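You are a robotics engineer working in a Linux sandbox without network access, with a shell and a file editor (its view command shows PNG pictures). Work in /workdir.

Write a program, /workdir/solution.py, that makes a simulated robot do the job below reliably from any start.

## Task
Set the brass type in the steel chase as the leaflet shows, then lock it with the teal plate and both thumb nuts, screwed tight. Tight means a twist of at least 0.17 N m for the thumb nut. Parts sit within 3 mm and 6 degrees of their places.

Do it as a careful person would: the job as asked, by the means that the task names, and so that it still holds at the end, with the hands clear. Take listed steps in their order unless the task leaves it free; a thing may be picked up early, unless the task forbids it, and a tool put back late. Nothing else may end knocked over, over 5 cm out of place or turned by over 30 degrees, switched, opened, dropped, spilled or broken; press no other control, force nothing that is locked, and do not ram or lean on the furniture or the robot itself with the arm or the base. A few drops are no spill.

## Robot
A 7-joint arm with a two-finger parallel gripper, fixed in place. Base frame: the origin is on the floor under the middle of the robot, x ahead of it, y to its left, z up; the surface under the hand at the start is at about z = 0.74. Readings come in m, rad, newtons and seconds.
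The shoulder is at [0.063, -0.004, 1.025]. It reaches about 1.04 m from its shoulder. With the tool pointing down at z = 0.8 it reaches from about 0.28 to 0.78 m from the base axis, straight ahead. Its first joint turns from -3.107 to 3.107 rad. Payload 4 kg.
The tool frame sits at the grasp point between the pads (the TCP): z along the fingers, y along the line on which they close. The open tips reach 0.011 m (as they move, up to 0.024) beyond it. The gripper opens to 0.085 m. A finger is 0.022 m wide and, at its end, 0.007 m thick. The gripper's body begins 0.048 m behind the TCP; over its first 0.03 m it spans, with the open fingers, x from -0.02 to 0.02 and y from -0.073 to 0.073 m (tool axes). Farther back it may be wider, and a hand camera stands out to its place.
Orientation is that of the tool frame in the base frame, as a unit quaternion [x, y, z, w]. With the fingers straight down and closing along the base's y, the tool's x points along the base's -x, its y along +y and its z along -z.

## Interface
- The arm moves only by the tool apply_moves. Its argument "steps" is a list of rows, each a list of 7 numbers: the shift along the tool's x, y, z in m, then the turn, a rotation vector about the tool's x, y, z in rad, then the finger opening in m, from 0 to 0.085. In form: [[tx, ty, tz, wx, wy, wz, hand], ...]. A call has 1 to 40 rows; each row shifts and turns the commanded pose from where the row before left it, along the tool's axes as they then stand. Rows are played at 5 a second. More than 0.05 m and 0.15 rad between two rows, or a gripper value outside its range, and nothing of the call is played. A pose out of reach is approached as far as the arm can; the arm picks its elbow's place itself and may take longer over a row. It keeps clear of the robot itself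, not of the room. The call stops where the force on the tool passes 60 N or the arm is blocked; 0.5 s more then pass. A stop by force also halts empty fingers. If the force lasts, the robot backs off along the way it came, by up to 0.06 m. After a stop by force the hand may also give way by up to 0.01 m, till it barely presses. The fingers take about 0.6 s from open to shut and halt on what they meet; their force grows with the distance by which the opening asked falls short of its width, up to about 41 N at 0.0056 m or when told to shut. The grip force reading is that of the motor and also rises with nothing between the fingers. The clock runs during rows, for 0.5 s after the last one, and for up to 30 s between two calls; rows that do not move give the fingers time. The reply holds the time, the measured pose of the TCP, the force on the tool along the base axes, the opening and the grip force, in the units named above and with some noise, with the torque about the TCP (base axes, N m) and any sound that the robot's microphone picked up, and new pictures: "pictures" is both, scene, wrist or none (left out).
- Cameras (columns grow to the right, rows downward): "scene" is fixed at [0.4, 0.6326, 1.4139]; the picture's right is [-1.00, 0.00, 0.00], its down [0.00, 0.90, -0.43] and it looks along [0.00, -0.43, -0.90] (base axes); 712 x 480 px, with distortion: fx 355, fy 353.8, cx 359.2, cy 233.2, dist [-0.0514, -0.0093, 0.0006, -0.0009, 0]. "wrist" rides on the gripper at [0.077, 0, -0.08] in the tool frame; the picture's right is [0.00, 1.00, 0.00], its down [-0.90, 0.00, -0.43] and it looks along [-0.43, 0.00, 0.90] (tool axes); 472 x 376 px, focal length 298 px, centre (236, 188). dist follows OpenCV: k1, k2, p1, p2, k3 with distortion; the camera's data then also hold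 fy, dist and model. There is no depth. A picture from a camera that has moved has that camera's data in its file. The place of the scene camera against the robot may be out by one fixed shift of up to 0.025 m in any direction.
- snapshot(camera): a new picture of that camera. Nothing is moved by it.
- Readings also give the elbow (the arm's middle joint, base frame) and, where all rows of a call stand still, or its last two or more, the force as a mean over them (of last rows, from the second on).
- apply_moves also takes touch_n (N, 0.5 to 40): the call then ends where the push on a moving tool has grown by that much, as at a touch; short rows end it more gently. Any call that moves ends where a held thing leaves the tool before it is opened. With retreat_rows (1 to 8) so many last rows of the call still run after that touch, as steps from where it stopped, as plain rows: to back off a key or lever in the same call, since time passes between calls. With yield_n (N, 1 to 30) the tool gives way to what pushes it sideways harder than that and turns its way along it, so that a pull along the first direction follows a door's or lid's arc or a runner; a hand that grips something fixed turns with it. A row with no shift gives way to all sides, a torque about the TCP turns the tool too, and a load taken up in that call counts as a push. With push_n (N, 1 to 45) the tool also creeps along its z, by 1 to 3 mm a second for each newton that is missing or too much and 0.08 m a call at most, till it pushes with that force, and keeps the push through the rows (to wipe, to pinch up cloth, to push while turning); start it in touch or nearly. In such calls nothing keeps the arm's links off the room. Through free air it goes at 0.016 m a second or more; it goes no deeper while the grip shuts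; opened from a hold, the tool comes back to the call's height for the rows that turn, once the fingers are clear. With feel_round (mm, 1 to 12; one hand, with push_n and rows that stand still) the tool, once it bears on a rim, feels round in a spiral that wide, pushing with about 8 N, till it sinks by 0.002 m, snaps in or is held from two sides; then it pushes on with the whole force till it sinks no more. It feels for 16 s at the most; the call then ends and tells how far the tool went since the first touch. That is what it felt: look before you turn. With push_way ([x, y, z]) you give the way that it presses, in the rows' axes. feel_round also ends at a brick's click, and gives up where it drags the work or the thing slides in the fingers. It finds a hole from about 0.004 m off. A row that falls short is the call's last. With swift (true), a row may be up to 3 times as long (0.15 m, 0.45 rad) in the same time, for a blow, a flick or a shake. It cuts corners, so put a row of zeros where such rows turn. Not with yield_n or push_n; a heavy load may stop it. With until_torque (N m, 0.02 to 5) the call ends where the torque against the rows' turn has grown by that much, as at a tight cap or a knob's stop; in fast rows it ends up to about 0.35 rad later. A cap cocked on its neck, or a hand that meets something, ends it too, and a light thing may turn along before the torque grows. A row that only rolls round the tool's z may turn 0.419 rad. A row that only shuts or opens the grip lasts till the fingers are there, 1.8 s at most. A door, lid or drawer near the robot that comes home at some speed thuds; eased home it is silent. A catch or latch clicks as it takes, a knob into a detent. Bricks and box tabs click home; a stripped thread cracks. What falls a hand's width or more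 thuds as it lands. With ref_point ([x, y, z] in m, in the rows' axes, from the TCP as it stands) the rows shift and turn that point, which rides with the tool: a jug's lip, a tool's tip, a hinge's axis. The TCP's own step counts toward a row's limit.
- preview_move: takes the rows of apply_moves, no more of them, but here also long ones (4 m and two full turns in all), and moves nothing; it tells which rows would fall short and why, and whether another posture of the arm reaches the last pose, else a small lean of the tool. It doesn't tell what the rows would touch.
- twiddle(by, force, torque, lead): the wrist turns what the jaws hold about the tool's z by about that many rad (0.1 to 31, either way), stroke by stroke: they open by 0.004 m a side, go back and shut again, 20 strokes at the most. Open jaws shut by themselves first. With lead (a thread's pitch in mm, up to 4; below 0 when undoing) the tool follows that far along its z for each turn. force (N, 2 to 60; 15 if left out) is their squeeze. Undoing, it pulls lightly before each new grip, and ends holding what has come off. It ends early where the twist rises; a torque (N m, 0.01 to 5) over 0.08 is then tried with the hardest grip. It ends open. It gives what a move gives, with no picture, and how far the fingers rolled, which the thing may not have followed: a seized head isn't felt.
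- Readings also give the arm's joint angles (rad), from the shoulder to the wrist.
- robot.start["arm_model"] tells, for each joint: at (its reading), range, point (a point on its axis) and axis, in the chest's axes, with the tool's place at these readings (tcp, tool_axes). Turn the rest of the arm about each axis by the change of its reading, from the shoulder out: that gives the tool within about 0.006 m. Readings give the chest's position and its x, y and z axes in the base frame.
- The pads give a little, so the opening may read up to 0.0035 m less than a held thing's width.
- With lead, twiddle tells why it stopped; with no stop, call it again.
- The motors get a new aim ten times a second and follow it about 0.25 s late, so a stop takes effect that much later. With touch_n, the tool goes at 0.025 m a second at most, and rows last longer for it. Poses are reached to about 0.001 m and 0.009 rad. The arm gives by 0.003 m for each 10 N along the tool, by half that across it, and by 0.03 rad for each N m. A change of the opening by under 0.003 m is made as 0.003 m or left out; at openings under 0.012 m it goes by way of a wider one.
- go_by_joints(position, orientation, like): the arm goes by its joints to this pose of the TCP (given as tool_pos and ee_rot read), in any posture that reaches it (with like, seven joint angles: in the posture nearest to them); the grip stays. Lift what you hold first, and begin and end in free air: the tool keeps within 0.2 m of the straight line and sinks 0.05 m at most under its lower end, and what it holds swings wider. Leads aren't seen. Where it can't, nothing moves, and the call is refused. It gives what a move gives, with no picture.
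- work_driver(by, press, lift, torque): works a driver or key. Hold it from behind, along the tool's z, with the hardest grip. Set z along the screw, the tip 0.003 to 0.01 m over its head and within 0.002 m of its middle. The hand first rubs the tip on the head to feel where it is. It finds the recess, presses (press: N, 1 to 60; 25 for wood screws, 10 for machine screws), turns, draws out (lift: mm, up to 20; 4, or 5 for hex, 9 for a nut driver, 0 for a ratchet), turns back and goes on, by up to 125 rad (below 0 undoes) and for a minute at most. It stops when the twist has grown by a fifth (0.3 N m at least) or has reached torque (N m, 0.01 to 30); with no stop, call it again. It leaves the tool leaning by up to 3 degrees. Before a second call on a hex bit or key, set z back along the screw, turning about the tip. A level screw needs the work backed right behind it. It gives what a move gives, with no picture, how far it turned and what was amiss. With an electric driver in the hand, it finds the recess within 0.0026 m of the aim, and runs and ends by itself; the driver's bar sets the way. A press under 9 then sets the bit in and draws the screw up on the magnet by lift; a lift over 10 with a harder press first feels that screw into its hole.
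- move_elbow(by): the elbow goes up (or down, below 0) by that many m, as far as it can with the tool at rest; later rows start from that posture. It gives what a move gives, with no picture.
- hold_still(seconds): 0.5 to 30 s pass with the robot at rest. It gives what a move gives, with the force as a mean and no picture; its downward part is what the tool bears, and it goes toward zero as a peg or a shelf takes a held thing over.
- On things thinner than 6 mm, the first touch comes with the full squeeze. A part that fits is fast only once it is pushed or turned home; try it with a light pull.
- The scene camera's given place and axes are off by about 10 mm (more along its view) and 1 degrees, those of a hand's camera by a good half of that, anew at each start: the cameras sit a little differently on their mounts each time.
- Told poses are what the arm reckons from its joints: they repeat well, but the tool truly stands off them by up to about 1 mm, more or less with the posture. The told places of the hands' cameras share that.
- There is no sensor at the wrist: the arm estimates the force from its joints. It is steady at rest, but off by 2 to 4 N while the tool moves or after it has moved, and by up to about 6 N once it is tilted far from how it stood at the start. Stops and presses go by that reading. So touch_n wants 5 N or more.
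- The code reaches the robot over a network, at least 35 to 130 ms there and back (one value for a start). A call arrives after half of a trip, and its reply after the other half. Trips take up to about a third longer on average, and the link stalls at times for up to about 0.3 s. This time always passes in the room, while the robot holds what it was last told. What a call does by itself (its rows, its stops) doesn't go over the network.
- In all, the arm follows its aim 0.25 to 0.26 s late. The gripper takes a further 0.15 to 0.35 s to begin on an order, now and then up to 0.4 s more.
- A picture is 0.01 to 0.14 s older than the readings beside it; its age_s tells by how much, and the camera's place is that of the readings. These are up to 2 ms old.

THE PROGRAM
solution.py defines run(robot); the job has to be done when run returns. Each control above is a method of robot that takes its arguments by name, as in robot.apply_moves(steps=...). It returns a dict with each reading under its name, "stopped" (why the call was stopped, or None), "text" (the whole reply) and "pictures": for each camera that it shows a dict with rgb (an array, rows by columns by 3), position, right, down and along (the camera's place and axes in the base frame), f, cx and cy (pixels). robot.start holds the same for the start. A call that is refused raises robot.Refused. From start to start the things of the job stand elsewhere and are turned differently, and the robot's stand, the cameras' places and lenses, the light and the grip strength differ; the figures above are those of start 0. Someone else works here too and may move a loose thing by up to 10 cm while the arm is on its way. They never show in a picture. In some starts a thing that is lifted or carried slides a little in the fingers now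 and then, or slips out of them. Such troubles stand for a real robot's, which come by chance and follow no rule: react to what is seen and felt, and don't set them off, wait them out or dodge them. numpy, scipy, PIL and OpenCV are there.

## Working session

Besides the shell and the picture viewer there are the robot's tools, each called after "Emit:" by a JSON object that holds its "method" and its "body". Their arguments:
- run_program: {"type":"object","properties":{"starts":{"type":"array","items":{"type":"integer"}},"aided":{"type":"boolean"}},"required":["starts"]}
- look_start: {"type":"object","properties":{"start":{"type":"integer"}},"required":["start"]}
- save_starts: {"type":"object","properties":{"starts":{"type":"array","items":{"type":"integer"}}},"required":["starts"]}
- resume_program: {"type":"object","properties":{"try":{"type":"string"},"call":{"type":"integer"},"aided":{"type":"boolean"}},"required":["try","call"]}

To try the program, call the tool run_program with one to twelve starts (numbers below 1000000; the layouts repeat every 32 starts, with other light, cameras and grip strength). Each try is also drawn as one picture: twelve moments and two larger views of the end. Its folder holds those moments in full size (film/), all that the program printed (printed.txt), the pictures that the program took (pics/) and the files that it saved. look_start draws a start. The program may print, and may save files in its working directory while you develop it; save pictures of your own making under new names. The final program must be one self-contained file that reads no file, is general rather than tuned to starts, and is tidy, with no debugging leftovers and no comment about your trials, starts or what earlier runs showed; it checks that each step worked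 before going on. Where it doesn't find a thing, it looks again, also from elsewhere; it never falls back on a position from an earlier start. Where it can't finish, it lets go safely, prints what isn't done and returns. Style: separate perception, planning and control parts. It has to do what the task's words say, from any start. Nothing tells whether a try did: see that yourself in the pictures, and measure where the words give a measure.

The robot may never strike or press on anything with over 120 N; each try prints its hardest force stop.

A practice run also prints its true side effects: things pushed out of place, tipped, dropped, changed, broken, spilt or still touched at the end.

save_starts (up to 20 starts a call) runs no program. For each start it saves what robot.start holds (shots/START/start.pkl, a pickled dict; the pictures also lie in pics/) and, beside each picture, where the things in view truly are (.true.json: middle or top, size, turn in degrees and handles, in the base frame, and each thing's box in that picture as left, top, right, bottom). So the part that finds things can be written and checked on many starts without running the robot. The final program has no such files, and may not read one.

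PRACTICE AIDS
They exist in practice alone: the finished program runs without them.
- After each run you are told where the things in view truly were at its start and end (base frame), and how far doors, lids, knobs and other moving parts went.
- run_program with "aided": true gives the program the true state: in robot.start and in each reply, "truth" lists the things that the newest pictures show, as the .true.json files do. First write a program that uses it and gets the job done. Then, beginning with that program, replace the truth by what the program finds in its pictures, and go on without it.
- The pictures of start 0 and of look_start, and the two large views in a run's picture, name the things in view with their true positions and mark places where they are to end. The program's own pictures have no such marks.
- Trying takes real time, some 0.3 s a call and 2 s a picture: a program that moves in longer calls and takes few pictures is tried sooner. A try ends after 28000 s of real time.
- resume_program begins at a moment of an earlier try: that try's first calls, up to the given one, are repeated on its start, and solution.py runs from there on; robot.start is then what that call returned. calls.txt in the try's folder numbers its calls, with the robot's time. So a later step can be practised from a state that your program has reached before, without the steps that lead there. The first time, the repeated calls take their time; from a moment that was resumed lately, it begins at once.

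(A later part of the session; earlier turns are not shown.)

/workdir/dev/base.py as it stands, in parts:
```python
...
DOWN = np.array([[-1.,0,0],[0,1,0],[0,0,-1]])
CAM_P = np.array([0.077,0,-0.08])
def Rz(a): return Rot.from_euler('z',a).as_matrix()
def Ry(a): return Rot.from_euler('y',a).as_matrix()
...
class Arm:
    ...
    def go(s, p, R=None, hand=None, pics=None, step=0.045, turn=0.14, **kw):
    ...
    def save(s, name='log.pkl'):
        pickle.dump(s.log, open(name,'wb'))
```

Emit:
{"method": "run_program", "body": {"starts": [0], "aided": true}}

```text
start 0: the program ran to its end; ended at 12 s after 7 calls; force stops 0; side effects: none; picture: runs/004_start0/film.png
truly, at the start (base frame, m): spacer block middle [0.61, -0.138, 0.756], turned 127.0 degrees; letter k die middle [0.731, 0.323, 0.752], turned -156.0 degrees; letter n die middle [0.676, 0.302, 0.758], turned -81.0 degrees; letter a die middle [0.544, 0.407, 0.758], turned -93.0 degrees; letter h die middle [0.566, 0.257, 0.758], turned -95.0 degrees; letter t die middle [0.565, 0.187, 0.748], turned -78.0 degrees; spacer block middle [0.566, -0.064, 0.75], turned -147.0 degrees; spacer block middle [0.526, -0.038, 0.75], turned 3.0 degrees; heart die middle [0.66, 0.351, 0.758], turned -96.0 degrees; letter u die middle [0.486, 0.368, 0.75], turned 92.0 degrees; letter o die middle [0.567, 0.466, 0.752], turned -22.0 degrees; letter y die middle [0.602, 0.295, 0.758], turned -83.0 degrees; leaf die middle [0.61, 0.468, 0.752], turned 34.0 degrees; spacer block middle [0.619, -0.078, 0.756], turned -52.0 degrees; border die middle [0.535, -0.169, 0.758], turned -94.0 degrees; star die middle [0.626, 0.198, 0.755], turned -50.0 degrees
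truly, at the end (base frame, m): spacer block middle [0.61, -0.138, 0.756], turned 127.0 degrees; letter k die middle [0.731, 0.323, 0.752], turned -156.0 degrees; letter n die middle [0.676, 0.302, 0.758], turned -81.0 degrees; letter a die middle [0.544, 0.407, 0.758], turned -93.0 degrees; letter h die middle [0.566, 0.257, 0.758], turned -95.0 degrees; letter t die middle [0.565, 0.187, 0.748], turned -78.0 degrees; spacer block middle [0.566, -0.064, 0.75], turned -147.0 degrees; spacer block middle [0.526, -0.038, 0.75], turned 3.0 degrees; heart die middle [0.66, 0.351, 0.758], turned -96.0 degrees; letter u die middle [0.486, 0.368, 0.75], turned 92.0 degrees; letter o die middle [0.567, 0.466, 0.752], turned -22.0 degrees; letter y die middle [0.602, 0.295, 0.758], turned -83.0 degrees; leaf die middle [0.61, 0.468, 0.752], turned 34.0 degrees; spacer block middle [0.619, -0.078, 0.756], turned -52.0 degrees; border die middle [0.535, -0.169, 0.758], turned -94.0 degrees; star die middle [0.626, 0.198, 0.755], turned -50.0 degrees
('letter n die', [0.676, 0.302, 0.758], [0.02, 0.02, 0.023], -81.0), ('letter a die', [0.544, 0.407, 0.758], [0.02, 0.02, 0.023], -93.0), ('letter h die', [0.566, 0.257, 0.758], [0.02, 0.02, 0.023], -95.0), ('letter t die', [0.565, 0.187, 0.748], [0.016, 0.02, 0.023], -78.0), ('spacer block', [0.566, -0.064, 0.75], [0.014, 0.02, 0.02], -147.0), ('spacer block', [0.526, -0.038, 0.75], [0.014, 0.02, 0.02], 3.0), ('heart die', [0.66, 0.351, 0.758], [0.016, 0.02, 0.023], -96.0), ('letter u die', [0.486, 0.368, 0.75], [0.022, 0.02, 0.023], 92.0), ('letter o die', [0.567, 0.466, 0.752], [0.021, 0.02, 0.023], -22.0), ('letter y die', [0.602, 0.295, 0.758], [0.019, 0.02, 0.023], -83.0), ('leaf die', [0.61, 0.468, 0.752], [0.018, 0.02, 0.023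], 34.0), ('spacer block', [0.619, -0.078, 0.756], [0.014, 0.02, 0.02], -52.0), ('star die', [0.626, 0.198, 0.755], [0.018, 0.02, 0.023], -50.0), ('border die', [0.682, -0.087, 0.758], [0.052, 0.02, 0.023], -112.0)]
time_s: 11.9
tool_pos: [0.6206, 0.0806, 0.8601]
ee_rot: [0.0, 0.976, 0.002, -0.217]
contact_force: [-3.1, -2.8, -0.3]
wrist_torque: [0.29, -0.45, -0.3]
opening: 0.0851
finger_force: 0.0
joint angles: [0.051, 1.178, -0.258, 0.564, 0.154, 1.845, 2.948]
elbow: [0.4479, 0.0139, 1.187]
joints allow a turn about the tool's z of: [6.283, -0.175]
chest position: [0.0, -0.0001, 1.0248]
chest axes: [[1.0, 0.0, 0.0], [0.0, 1.0, 0.0], [0.0, 0.0, 1.0]]
[('spacer block', [0.61, -0.138, 0.756], [0.014, 0.02, 0.02], 127.0), ('letter k die', [0.731, 0.323, 0.752], [0.018, 0.02, 0.023], -156.0), ('letter n die', [0.676, 0.302, 0.758], [0.02, 0.02, 0.023], -81.0), ('letter a die', [0.544, 0.407, 0.758], [0.02, 0.02, 0.023], -93.0), ('letter h die', [0.566, 0.257, 0.758], [0.02, 0.02, 0.023], -95.0), ('letter t die', [0.565, 0.187, 0.748], [0.016, 0.02, 0.023], -78.0), ('spacer block', [0.566, -0.064, 0.75], [0.014, 0.02, 0.02], -147.0), ('spacer block', [0.526, -0.038, 0.75], [0.014, 0.02, 0.02], 3.0), ('heart die', [0.66, 0.351, 0.758], [0.016, 0.02, 0.023], -96.0), ('letter u die', [0.486, 0.368, 0.75], [0.022, 0.02, 0.023], 92.0), ('letter o die', [0.567, 0.466, 0.752], [0.021, 0.02, 0.023], -22.0), ('letter y die', [0.602, 0.295, 0.758], [0.019, 0.02, 0.023], -83.0), ('leaf die', [0.61, 0.468, 0.752], [0.018, 0.02, 0.023], 34.0), ('spacer block', [0.619, -0.078, 0.756], [0.014, 0.02, 0.02], -52.0), ('border die', [0.535, -0.169, 0.758], [0.052, 0.02, 0.023], -94.0), ('star die', [0.626, 0.198, 0.755], [0.018, 0.02, 0.023], -50.0)]
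```

```bash
cd /workdir; ls -R runs/004_start0; head -40 runs/004_start0/printed.txt | cut -c1-300; cat runs/004_start0/calls.txt | cut -c1-200
```

```text
runs/004_start0:
calls.txt
film
film.png
log.pkl
pics
printed.txt
solution.py

runs/004_start0/film:
00_0s.png
01_2s.png
02_2s.png
03_3s.png
04_4s.png
05_6s.png
06_6s.png
07_8s.png
08_10s.png
09_12s.png
10_12s.png
11_12s.png

runs/004_start0/pics:
000_scene.json
000_scene.png
000_wrist.json
000_wrist.png
001_scene.json
001_scene.png
001_wrist.json
001_wrist.png
002_scene.json
002_scene.png
002_wrist.json
002_wrist.png
003_scene.json
003_scene.png
003_wrist.json
003_wrist.png
004_scene.json
004_scene.png
004_wrist.json
004_wrist.png
005_scene.json
005_scene.png
005_wrist.json
005_wrist.png
006_scene.json
006_scene.png
006_wrist.json
006_wrist.png
007_scene.json
007_scene.png
007_wrist.json
007_wrist.png
/workdir/runs/004_start0 ['.link', 'solution.py', 'printed.txt', 'pics'] True
['Refused', 'start']
time_s: 1.9
tool_pos: [0.5501, 0.1305, 1.0004]
ee_rot: [-0.002, 0.969, -0.001, 0.247]
contact_force: [0.8, -0.4, 1.4]
wrist_torque: [0.04, 0.14, 0.0]
opening: 0.0851
finger_force: 0.0
joint angles: [0.339, 0.232, -0.03, 1.88, 0.332, 0.583, 2.543]
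elbow: [0.153, 0.0268, 1.434]
joints allow a turn about the tool's z of: [6.283, -1.222]
chest position: [0.0, -0.0001, 1.0248]
chest axes: [[1.0, -0.0001, 0.0], [0.0001, 1.0, 0.0], [0.0, 0.0, 1.0]]
[('letter k die', [0.731, 0.323, 0.752], [0.018, 0.02, 0.023], -156.0), ('letter n die', [0.676, 0.302, 0.758], [0.02, 0.02, 0.023], -81.0), ('letter a die', [0.544, 0.407, 0.758], [0.02, 0.02, 0.023], -93.0), ('letter h die', [0.566, 0.257, 0.758], [0.02, 0.02, 0.023], -95.0), ('letter t die', [0.5
time_s: 3.3
tool_pos: [0.6604, 0.1307, 0.9699]
ee_rot: [-0.001, 0.969, -0.001, 0.247]
contact_force: [-0.6, 0.9, 0.5]
wrist_torque: [-0.18, -0.04, 0.04]
opening: 0.0851
finger_force: 0.1
joint angles: [0.262, 0.49, -0.026, 1.595, 0.267, 0.592, 2.676]
elbow: [0.2518, 0.046, 1.396]
joints allow a turn about the tool's z of: [6.283, -0.873]
chest position: [0.0, -0.0001, 1.0248]
chest axes: [[1.0, 0.0, 0.0], [0.0, 1.0, 0.0], [0.0, 0.0, 1.0]]
[('spacer block', [0.61, -0.138, 0.756], [0.014, 0.02, 0.02], 127.0), ('letter k die', [0.731, 0.323, 0.752], [0.018, 0.02, 0.023], -156.0), ('letter n die', [0.676, 0.302, 0.758], [0.02, 0.02, 0.023], -81.0), ('letter a die', [0.544, 0.407, 0.758], [0.02, 0.02, 0.023], -93.0), ('letter h die', [0.5
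time_s: 4.5
tool_pos: [0.72, 0.2299, 0.9798]
ee_rot: [-0.001, 0.969, -0.003, 0.246]
contact_force: [-1.2, -1.0, 2.4]
wrist_torque: [0.03, -0.01, 0.01]
opening: 0.0851
finger_force: 0.0
joint angles: [0.414, 0.679, -0.019, 1.216, 0.298, 0.81, 2.56]
elbow: [0.304, 0.1009, 1.3521]
joints allow a turn about the tool's z of: [6.283, -0.698]
chest position: [0.0, -0.0001, 1.0248]
chest axes: [[1.0, 0.0, 0.0], [0.0, 1.0, 0.0], [0.0, 0.0, 1.0]]
1 1.9 s apply_moves
2 3.3 s apply_moves
3 4.5 s apply_moves
4 6.5 s apply_moves
5 7.8 s apply_moves
6 10.2 s apply_moves
7 11.9 s apply_moves
```

View /workdir/runs/004_start0/film.png

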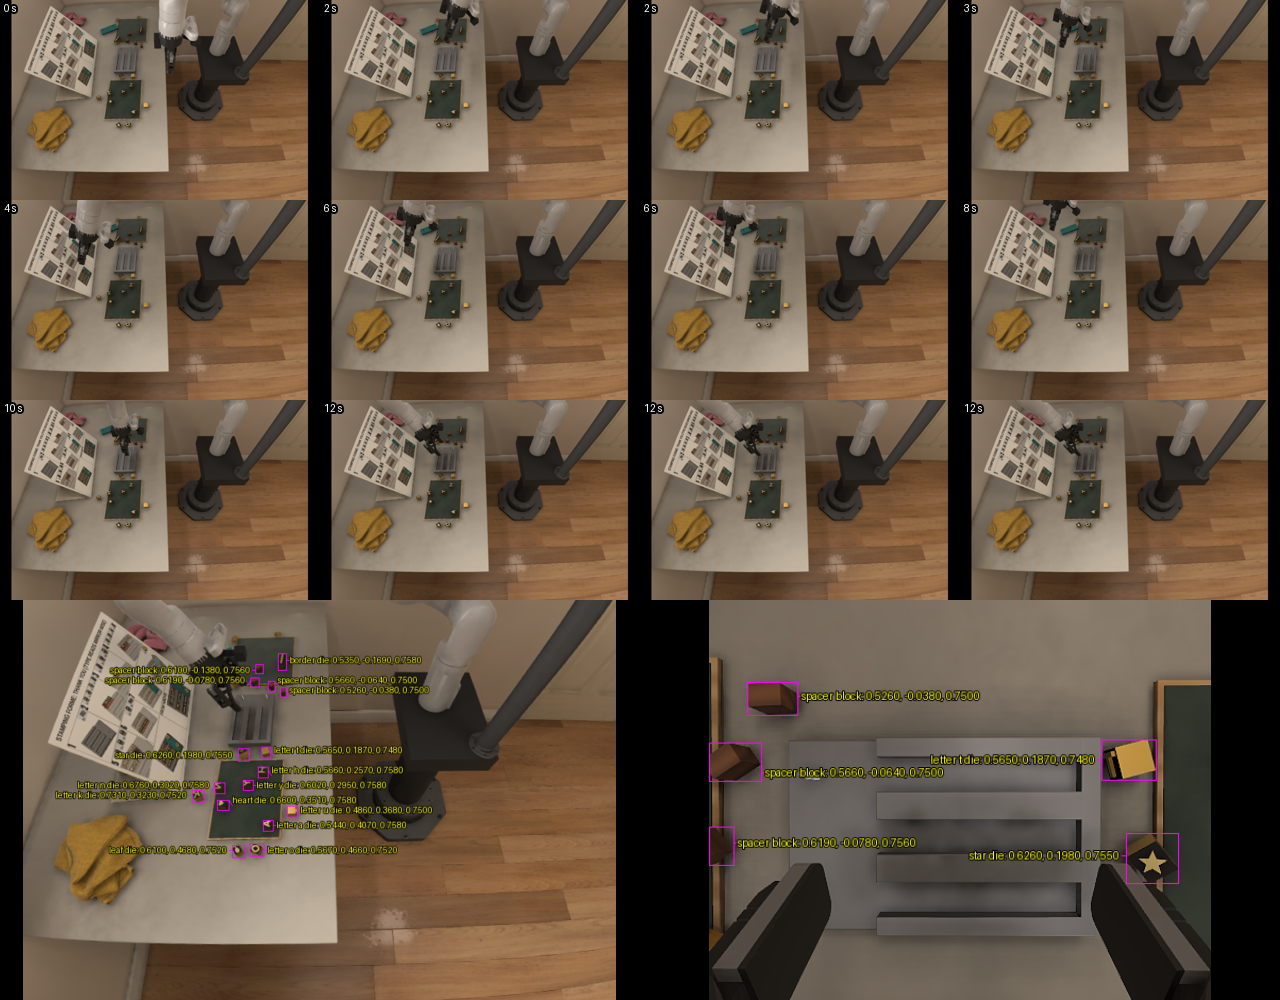

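```bash
cd /workdir; python3 -c "
import cv2, numpy as np
ims=[cv2.rotate(cv2.imread(f'runs/004_start0/pics/00{i}_wrist.png'),cv2.ROTATE_180) for i in range(2,6)]
ims=[cv2.resize(i,None,fx=2,fy=2,interpolation=cv2.INTER_CUBIC) for i in ims]
cv2.imwrite('pics/leaf.png',np.vstack([np.hstack(ims[:2]),np.hstack(ims[2:])]))
"
```

```text
(no output)
```

View /workdir/pics/leaf.png

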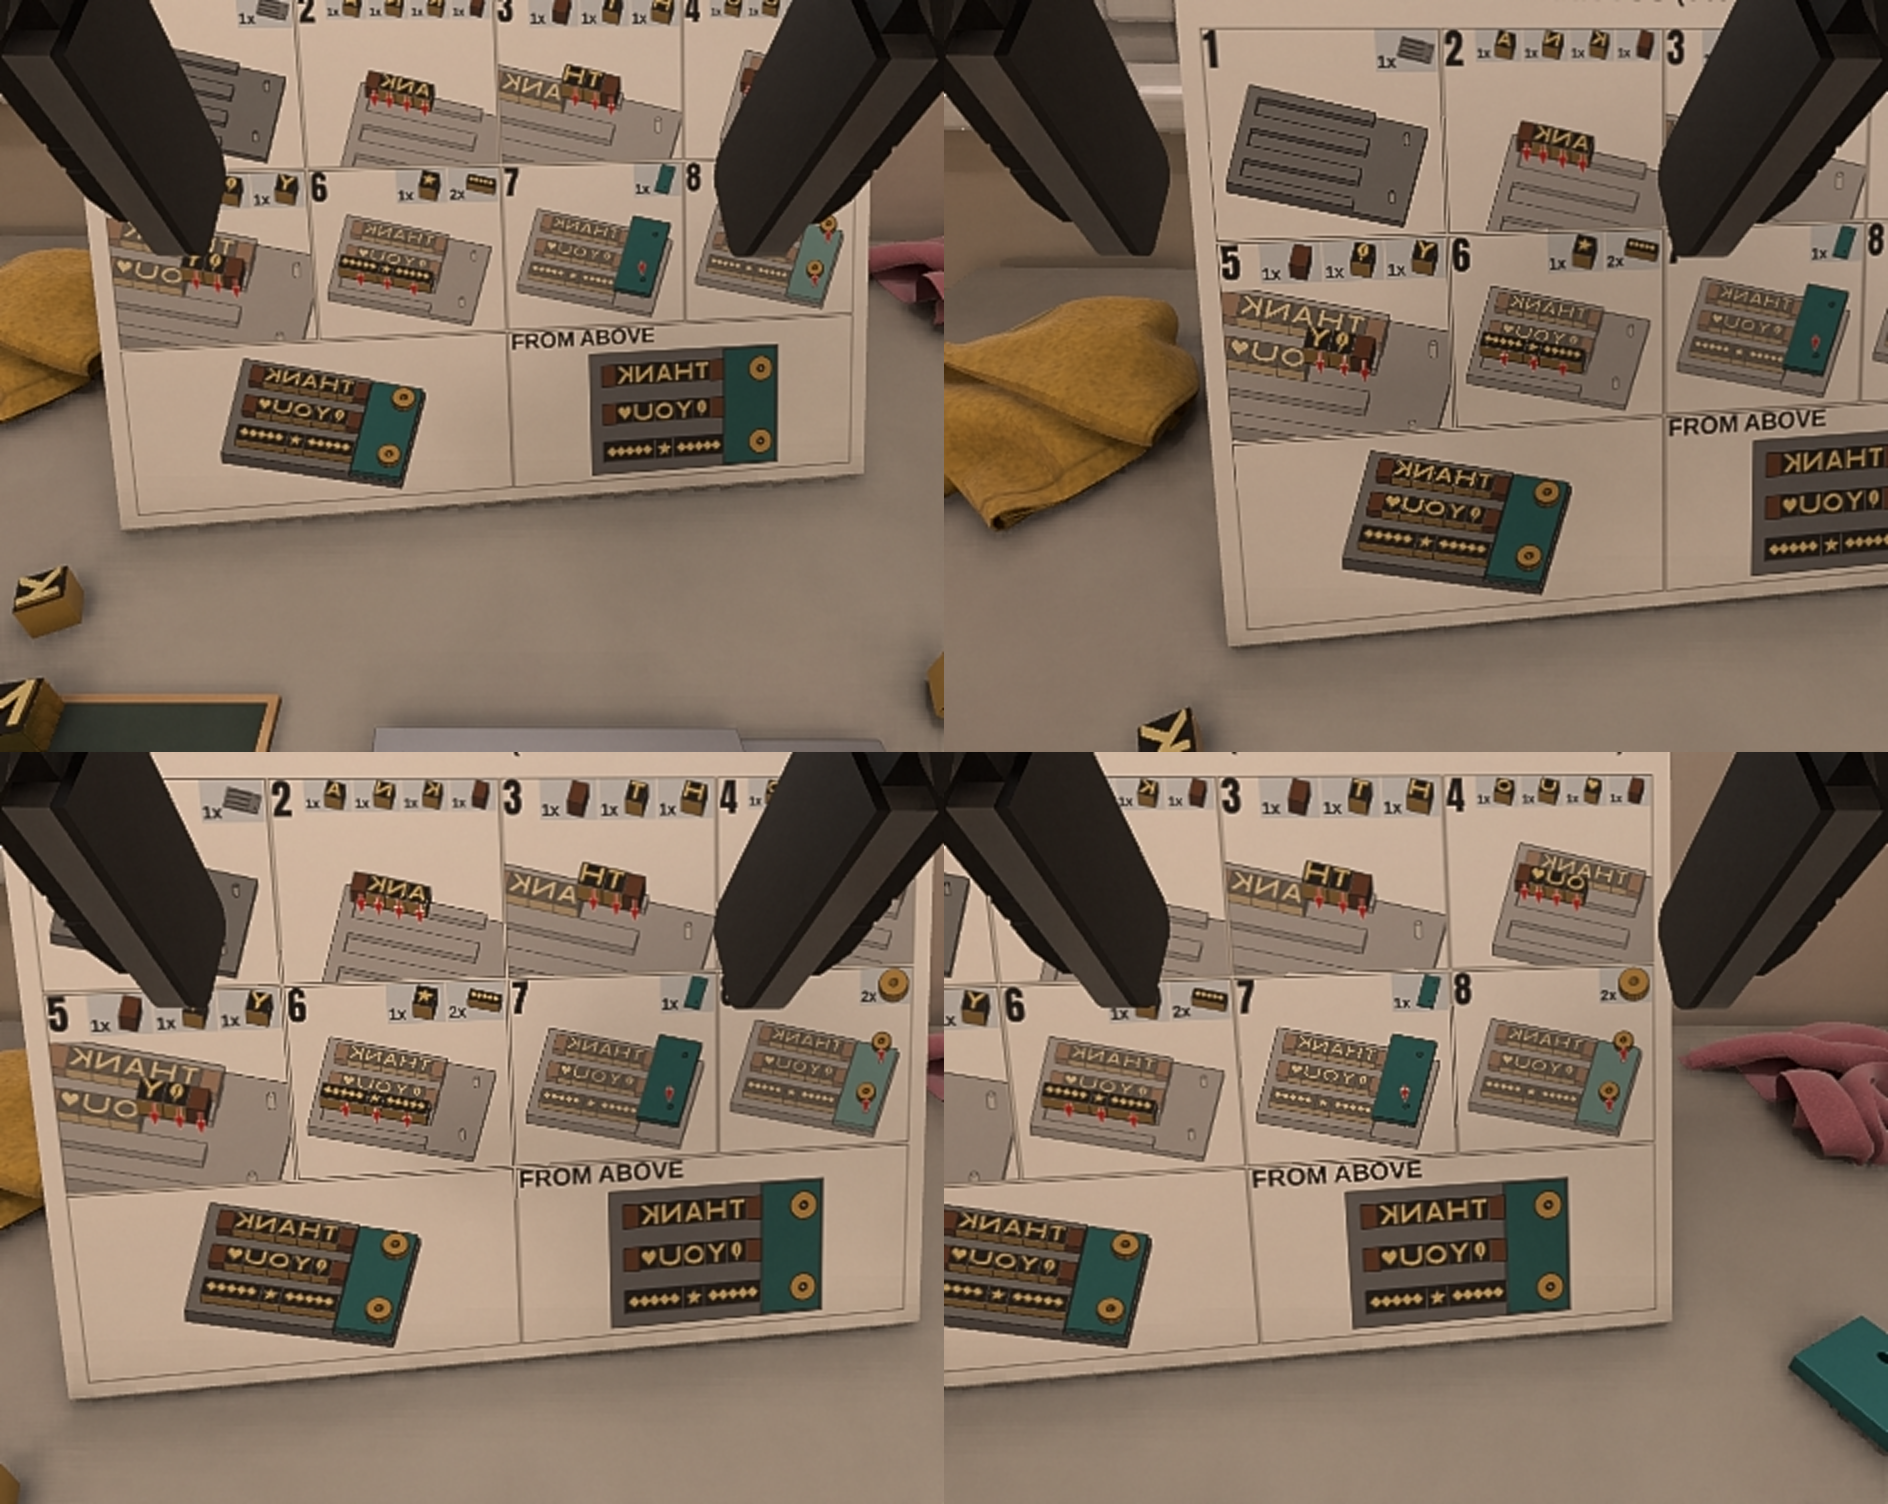

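```bash
cd /workdir; cat > dev/tri.py <<'EOF'
import json, numpy as np
def cam(f):
    c=json.load(open(f)); return c
def ray(c,u,v):
    d=np.array(c['along'])+(u-c['cx'])/c['f']*np.array(c['right'])+(v-c['cy'])/c['f']*np.array(c['down'])
    return np.array(c['position']), d/np.linalg.norm(d)
def tri(rs):
    A=np.zeros((3,3));b=np.zeros(3)
    for o,d in rs:
        M=np.eye(3)-np.outer(d,d);A+=M;b+=M@o
    return np.linalg.solve(A,b)
EOF
python3 -c "
import sys; sys.path.insert(0,'dev')
from tri import *
P='runs/004_start0/pics/00%d_wrist.json'
def uv(x,y): return 472-x/2,376-y/2
for pts in [[(2,589,354),(4,609,1192-752),(5,1346-944,1192-752)],[(2,777,345),(4,823,1178-752),(5,1566-944,1178-752)],[(2,593,474),(4,613,1328-752),(5,1354-944,1328-752)],[(2,123,528),(4,70,1398-752),(3,1229-944,645)]]:
    print(tri([ray(cam(P%i),*uv(x,y)) for i,x,y in pts]))
"
```

```text
[0.82955827 0.06518709 0.81865852]
[ 0.8402144  -0.04336134  0.81861692]
[0.79426094 0.06168962 0.76094415]
[0.76251863 0.31485242 0.75195275]
```

```bash
cd /workdir; python3 -c "
import cv2, numpy as np
ims=[cv2.rotate(cv2.imread(f'runs/004_start0/pics/00{i}_wrist.png'),cv2.ROTATE_180) for i in range(6,8)]
ims=[cv2.resize(i,None,fx=2,fy=2,interpolation=cv2.INTER_CUBIC) for i in ims]
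cv2.imwrite('pics/a.png',np.hstack(ims[:2]))
"
```

```text
(no output)
```

View /workdir/pics/a.png

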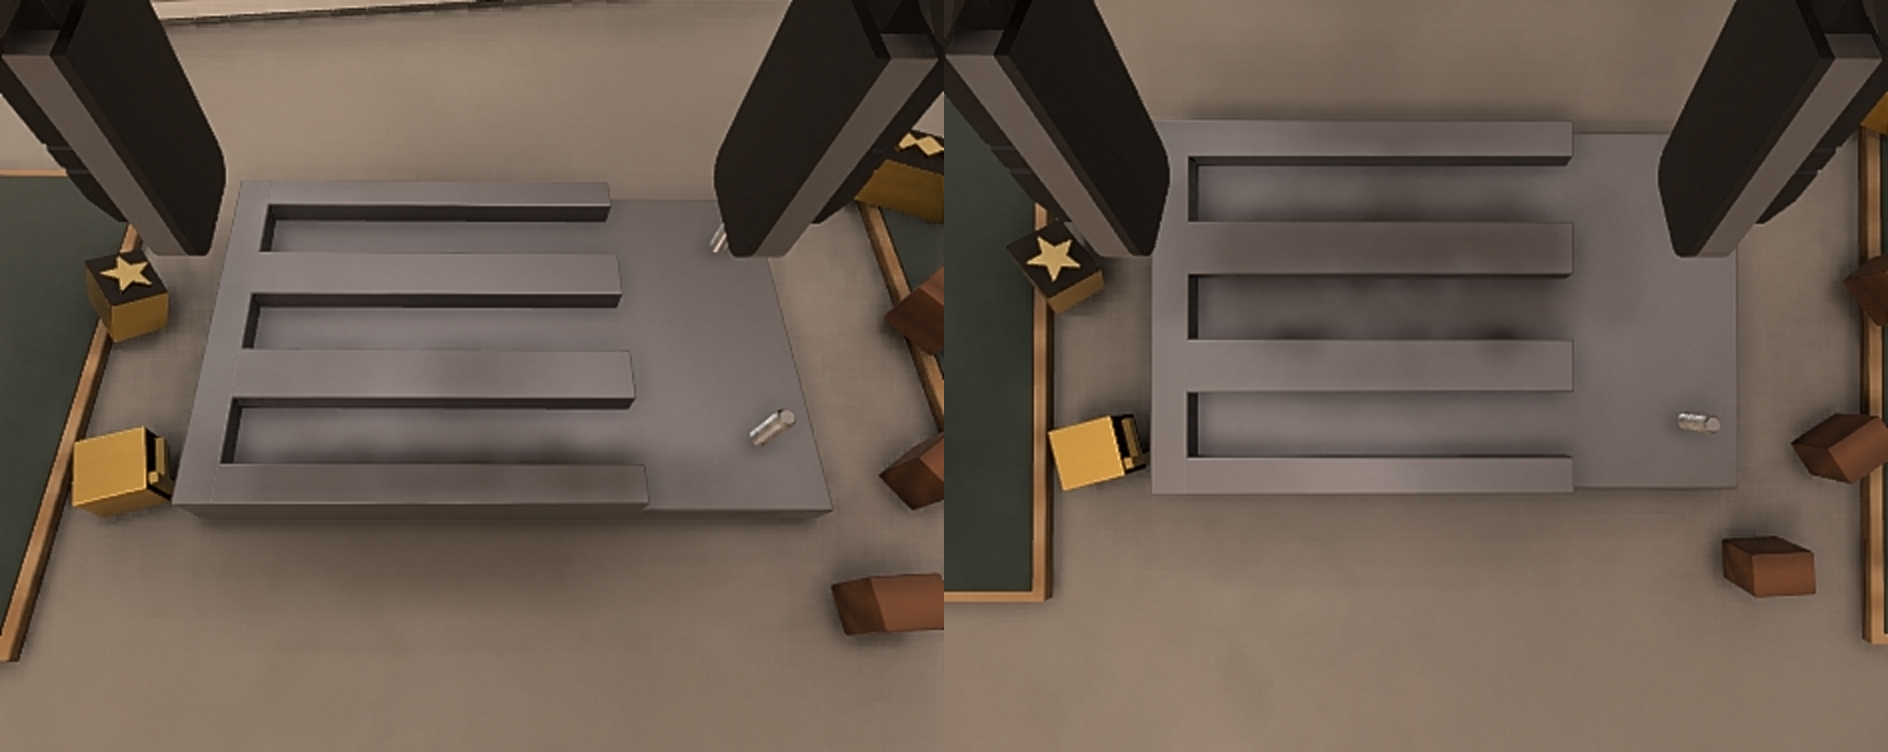

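```bash
cd /workdir; cat dev/base.py > solution.py; cat >> solution.py <<'EOF'

CAM_AL = np.array([-0.43,0,0.9029]); 
def look(a, target, dist, R, pics='wrist', hand=None):
    cam = np.array(target) - dist*(R@CAM_AL)
    return a.go(cam - R@CAM_P, R, pics=pics, hand=hand)

def run(robot):
    a = Arm(robot)
    t0=time.time()
    a.go([0.55,0.05,0.95],DOWN)
    R = Rz(0.097)@Ry(-0.575)@DOWN
    look(a,[0.817,0.009,0.79],0.14,R)       #1
    look(a,[0.800,0.21,0.79],0.14,R)      #2
    for y in (0.27,0.17,0.06,-0.03):
        look(a,[0.845+0.097*(0.15-y),y,0.86],0.15,R)     #3-6
    a.go([0.55,0.05,0.95],DOWN)
    c=[0.595,0.08,0.755]
    for yaw in (0,0.6,1.2,1.57,2.2,3.0): # 7-12
        look(a,c,0.22,Rz(yaw)@DOWN)
    a.go([0.55,0.05,0.95],Rz(1.5)@DOWN)
    for yaw,tilt,d in ((0,0.3,0.2),(0,-0.3,0.2),(0,0,0.16),(0,0,0.3),(1.57,0.3,0.2),(1.57,-0.3,0.2),(1.57,0,0.16)): #13-19
        look(a,c,d,Rz(yaw)@Ry(tilt)@DOWN)
    a.go([0.5,0.55,0.9],Rz(1.0)@DOWN)
    for h in (0.085,0.07,0.05,0.035,0.02,0.0): #20-25
        a.go([0.55,0.6,0.82],Rz(1.0)@DOWN,hand=h)
        a.go([0.55,0.6,0.82],Rz(1.0)@DOWN,hand=h,pics='wrist')
        print(a.last['opening'],a.last['finger_force'])
    a.go([0.55,0.5,0.9],Rz(0.5)@DOWN,hand=0.085)
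    for c in ([0.544,0.407,0.769],[0.566,0.257,0.769],[0.66,0.33,0.769],[0.486,0.368,0.76],[0.59,0.466,0.763],[0.56,-0.06,0.76],[0.535,-0.169,0.769],[0.72,-0.21,0.75],[0.6,-0.29,0.75]): # 26-
        look(a,c,0.15,DOWN)
    a.save()
    print(time.time()-t0)
EOF
```

```text
(no output)
```

Emit:
{"method": "run_program", "body": {"starts": [0], "aided": true}}

```text
start 0: the program ran to its end; ended at 73 s after 45 calls; force stops 0; side effects: none; picture: runs/005_start0/film.png
truly, at the start (base frame, m): spacer block middle [0.61, -0.138, 0.756], turned 127.0 degrees; letter k die middle [0.731, 0.323, 0.752], turned -156.0 degrees; letter n die middle [0.676, 0.302, 0.758], turned -81.0 degrees; letter a die middle [0.544, 0.407, 0.758], turned -93.0 degrees; letter h die middle [0.566, 0.257, 0.758], turned -95.0 degrees; letter t die middle [0.565, 0.187, 0.748], turned -78.0 degrees; spacer block middle [0.566, -0.064, 0.75], turned -147.0 degrees; spacer block middle [0.526, -0.038, 0.75], turned 3.0 degrees; heart die middle [0.66, 0.351, 0.758], turned -96.0 degrees; letter u die middle [0.486, 0.368, 0.75], turned 92.0 degrees; letter o die middle [0.567, 0.466, 0.752], turned -22.0 degrees; letter y die middle [0.602, 0.295, 0.758], turned -83.0 degrees; leaf die middle [0.61, 0.468, 0.752], turned 34.0 degrees; spacer block middle [0.619, -0.078, 0.756], turned -52.0 degrees; border die middle [0.535, -0.169, 0.758], turned -94.0 degrees; star die middle [0.626, 0.198, 0.755], turned -50.0 degrees
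truly, at the end (base frame, m): spacer block middle [0.61, -0.138, 0.756], turned 127.0 degrees; letter k die middle [0.731, 0.323, 0.752], turned -156.0 degrees; letter n die middle [0.676, 0.302, 0.758], turned -81.0 degrees; letter a die middle [0.544, 0.407, 0.758], turned -93.0 degrees; letter h die middle [0.566, 0.257, 0.758], turned -95.0 degrees; letter t die middle [0.565, 0.187, 0.748], turned -78.0 degrees; spacer block middle [0.566, -0.064, 0.75], turned -147.0 degrees; spacer block middle [0.526, -0.038, 0.75], turned 3.0 degrees; heart die middle [0.66, 0.351, 0.758], turned -96.0 degrees; letter u die middle [0.486, 0.368, 0.75], turned 92.0 degrees; letter o die middle [0.567, 0.466, 0.752], turned -22.0 degrees; letter y die middle [0.602, 0.295, 0.758], turned -83.0 degrees; leaf die middle [0.61, 0.468, 0.752], turned 34.0 degrees; spacer block middle [0.619, -0.078, 0.756], turned -52.0 degrees; border die middle [0.535, -0.169, 0.758], turned -94.0 degrees; star die middle [0.626, 0.198, 0.755], turned -50.0 degrees
0.0851 0.2
0.07 0.1
0.05 0.0
0.0353 0.1
0.0199 0.1
0.0 31.0
72.66612505912781
```

```bash
cd /workdir; cat runs/005*/printed.txt; ls runs/005*/pics | wc -l
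```

```text
0.0851 0.2
0.07 0.1
0.05 0.0
0.0353 0.1
0.0199 0.1
0.0 31.0
72.66612505912781
72
```

```bash
cd /workdir; cat > dev/mont.py <<'EOF'
import cv2, numpy as np, sys, glob
def mont(ims, cols, out, scale=1, rot=False, labels=None):
    ims=[cv2.rotate(i,cv2.ROTATE_180) if rot else i for i in ims]
    ims=[cv2.resize(i,None,fx=scale,fy=scale,interpolation=cv2.INTER_CUBIC if scale>=1 else cv2.INTER_AREA) for i in ims]
    h=max(i.shape[0] for i in ims); w=max(i.shape[1] for i in ims)
    rows=(len(ims)+cols-1)//cols
    o=np.zeros((rows*h,cols*w,3),np.uint8)
    for k,i in enumerate(ims):
        if i.ndim==2: i=cv2.cvtColor(i,cv2.COLOR_GRAY2BGR)
        i=i.copy()
        if labels: cv2.putText(i,str(labels[k]),(3,12),0,0.42,(0,255,255),1)
        o[k//cols*h:k//cols*h+i.shape[0],k%cols*w:k%cols*w+i.shape[1]]=i
    cv2.imwrite(out,o)
if __name__=='__main__':
    d=sys.argv[1]; idx=eval(sys.argv[2]); cols=int(sys.argv[3]); sc=float(sys.argv[4])
    d=glob.glob(f'/workdir/runs/{d}*')[0]
    mont([cv2.imread(f'{d}/pics/{i:03d}_wrist.png') for i in idx],cols,'/workdir/pics/a.png',sc,rot=len(sys.argv)>5,labels=list(idx))
EOF
python3 -c "
import cv2, numpy as np
i=cv2.rotate(cv2.imread('runs/005_start0/pics/001_wrist.png'),cv2.ROTATE_180)
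cv2.imwrite('pics/b.png',cv2.resize(i[70:310,90:390],None,fx=4.5,fy=4.5,interpolation=cv2.INTER_CUBIC))
"; python3 dev/mont.py 005 "[2,3,4,5,6]" 3 1.3 r
```

```text
[ WARN:0@0.006] global loadsave.cpp:275 findDecoder imread_('runs/005_start0/pics/001_wrist.png'): can't open/read file: check file path/integrity
Traceback (most recent call last):
  File "<string>", line 4, in <module>
    cv2.imwrite('pics/b.png',cv2.resize(i[70:310,90:390],None,fx=4.5,fy=4.5,interpolation=cv2.INTER_CUBIC))
                                        ~^^^^^^^^^^^^^^^
TypeError: 'NoneType' object is not subscriptable
[ WARN:0@0.022] global loadsave.cpp:275 findDecoder imread_('/workdir/runs/005_start0/pics/004_wrist.png'): can't open/read file: check file path/integrity
Traceback (most recent call last):
  File "/workdir/dev/mont.py", line 17, in <module>
    mont([cv2.imread(f'{d}/pics/{i:03d}_wrist.png') for i in idx],cols,'/workdir/pics/a.png',sc,rot=len(sys.argv)>5,labels=list(idx))
    ~~~~^^^^^^^^^^^^^^^^^^^^^^^^^^^^^^^^^^^^^^^^^^^^^^^^^^^^^^^^^^^^^^^^^^^^^^^^^^^^^^^^^^^^^^^^^^^^^^^^^^^^^^^^^^^^^^^^^^^^^^^^^^^^^
  File "/workdir/dev/mont.py", line 4, in mont
    ims=[cv2.resize(i,None,fx=scale,fy=scale,interpolation=cv2.INTER_CUBIC if scale>=1 else cv2.INTER_AREA) for i in ims]
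         ~~~~~~~~~~^^^^^^^^^^^^^^^^^^^^^^^^^^^^^^^^^^^^^^^^^^^^^^^^^^^^^^^^^^^^^^^^^^^^^^^^^^^^^^^^^^^^^^^^
cv2.error: OpenCV(4.12.0) /io/opencv/modules/imgproc/src/resize.cpp:4208: error: (-215:Assertion failed) !ssize.empty() in function 'resize'
```

View /workdir/pics/b.png

```text
The path /workdir/pics/b.png does not exist. Please provide a valid path.
```

View /workdir/pics/a.png

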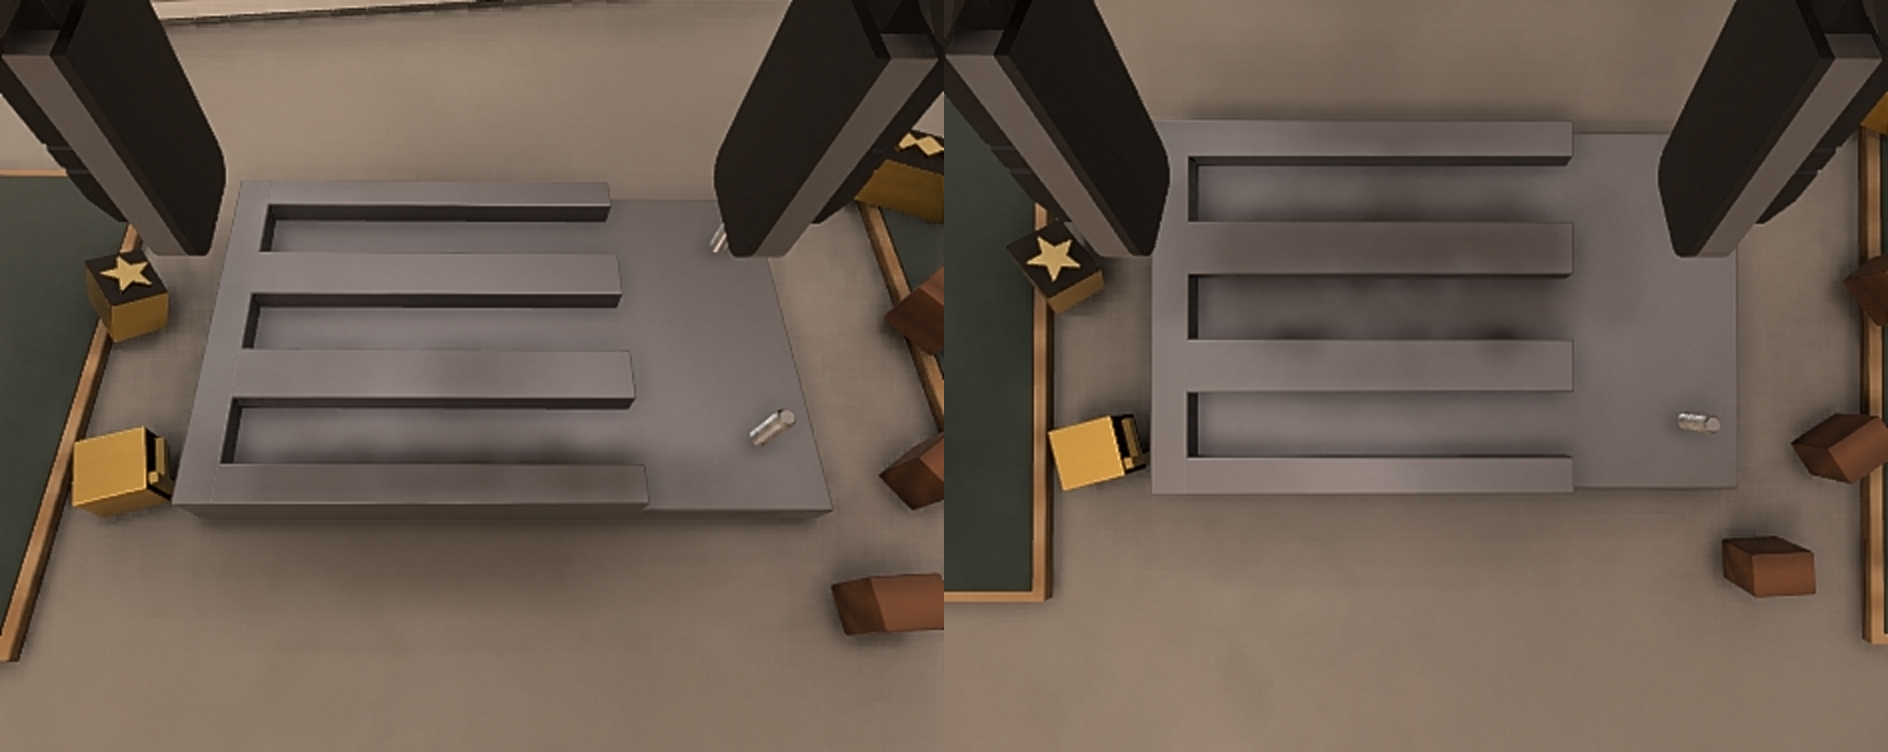

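```bash
cd /workdir; ls runs/005*/pics | grep png | tr '\n' ' '; cat >> dev/tri.py <<'EOF'
import pickle, glob
def load(run):
    d=glob.glob(f'/workdir/runs/{run}*')[0]
    L=pickle.load(open(d+'/log.pkl','rb'))
    return [r for r in L if r.get('pictures') and 'wrist' in r['pictures']]
def bgr(r): return r['pictures']['wrist']['rgb'][...,::-1].copy()
EOF
python3 -c "
import sys; sys.path.insert(0,'dev')
from tri import *; from mont import *
L=load('005'); print(len(L))
i=cv2.rotate(bgr(L[0]),cv2.ROTATE_180)
cv2.imwrite('pics/b.png',cv2.resize(i[70:310,90:390],None,fx=4.5,fy=4.5,interpolation=cv2.INTER_CUBIC))
mont([bgr(r) for r in L[1:6]],3,'pics/a.png',1.3,True)
"
```

```text
000_scene.png 000_wrist.png 002_wrist.png 003_wrist.png 005_wrist.png 006_wrist.png 007_wrist.png 009_wrist.png 011_wrist.png 013_wrist.png 014_wrist.png 015_wrist.png 017_wrist.png 018_wrist.png 020_wrist.png 022_wrist.png 023_wrist.png 024_wrist.png 026_wrist.png 027_wrist.png 029_wrist.png 032_wrist.png 035_wrist.png 037_wrist.png 039_wrist.png 042_wrist.png 044_wrist.png 047_wrist.png 048_wrist.png 049_wrist.png 050_wrist.png 052_wrist.png 053_wrist.png 055_wrist.png 056_wrist.png 057_wrist.png 34
```

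View /workdir/pics/b.png

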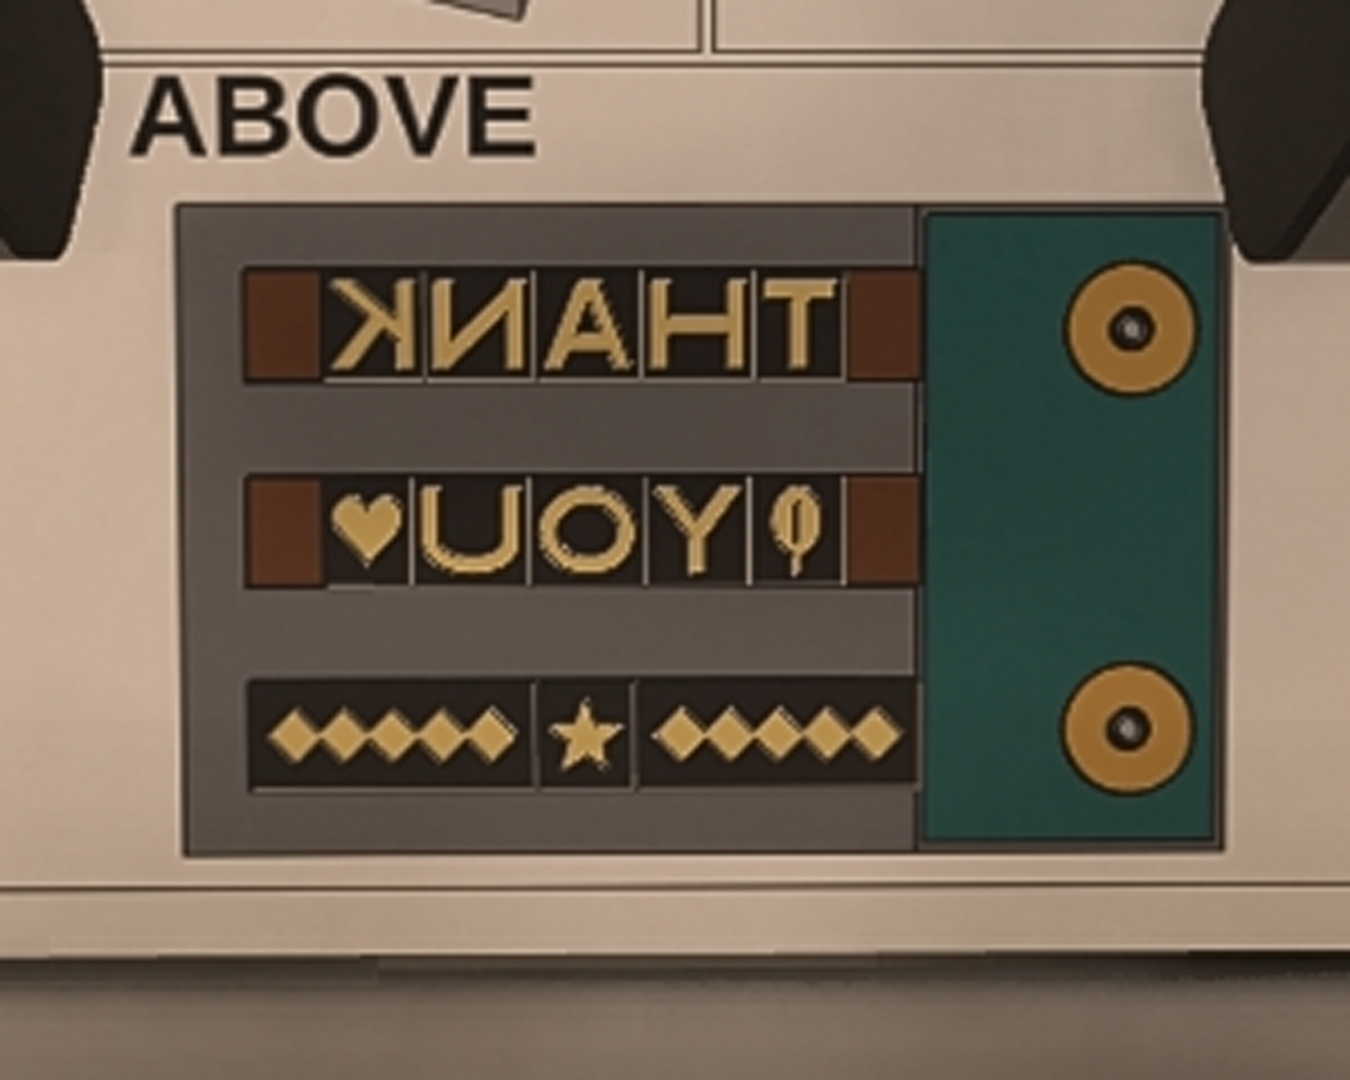

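View /workdir/pics/a.png

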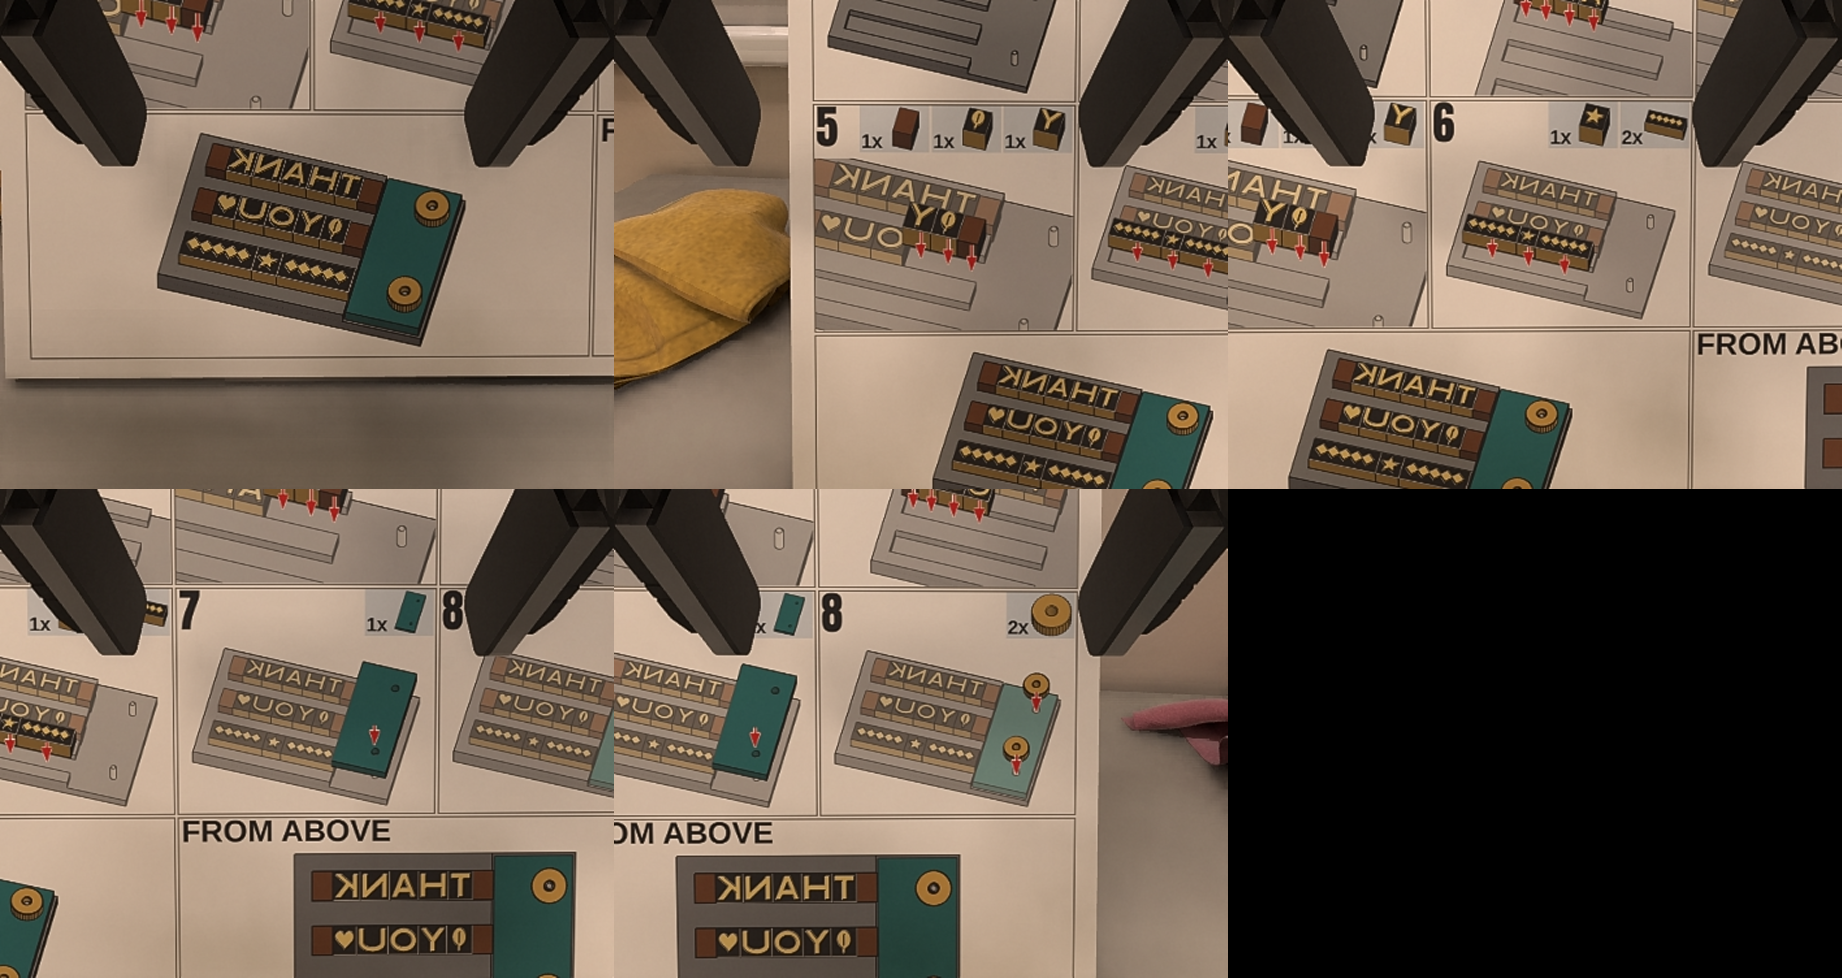

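```bash
cd /workdir; python3 -c "
import sys; sys.path.insert(0,'dev')
from tri import *; from mont import *
L=load('005'); print(len(L))
mont([bgr(r) for r in L[25:34]],3,'pics/a.png',1.35,True)
mont([bgr(r) for r in L[19:25]+L[7:13]],4,'pics/b.png',0.9,False)
"
```

```text
34
```

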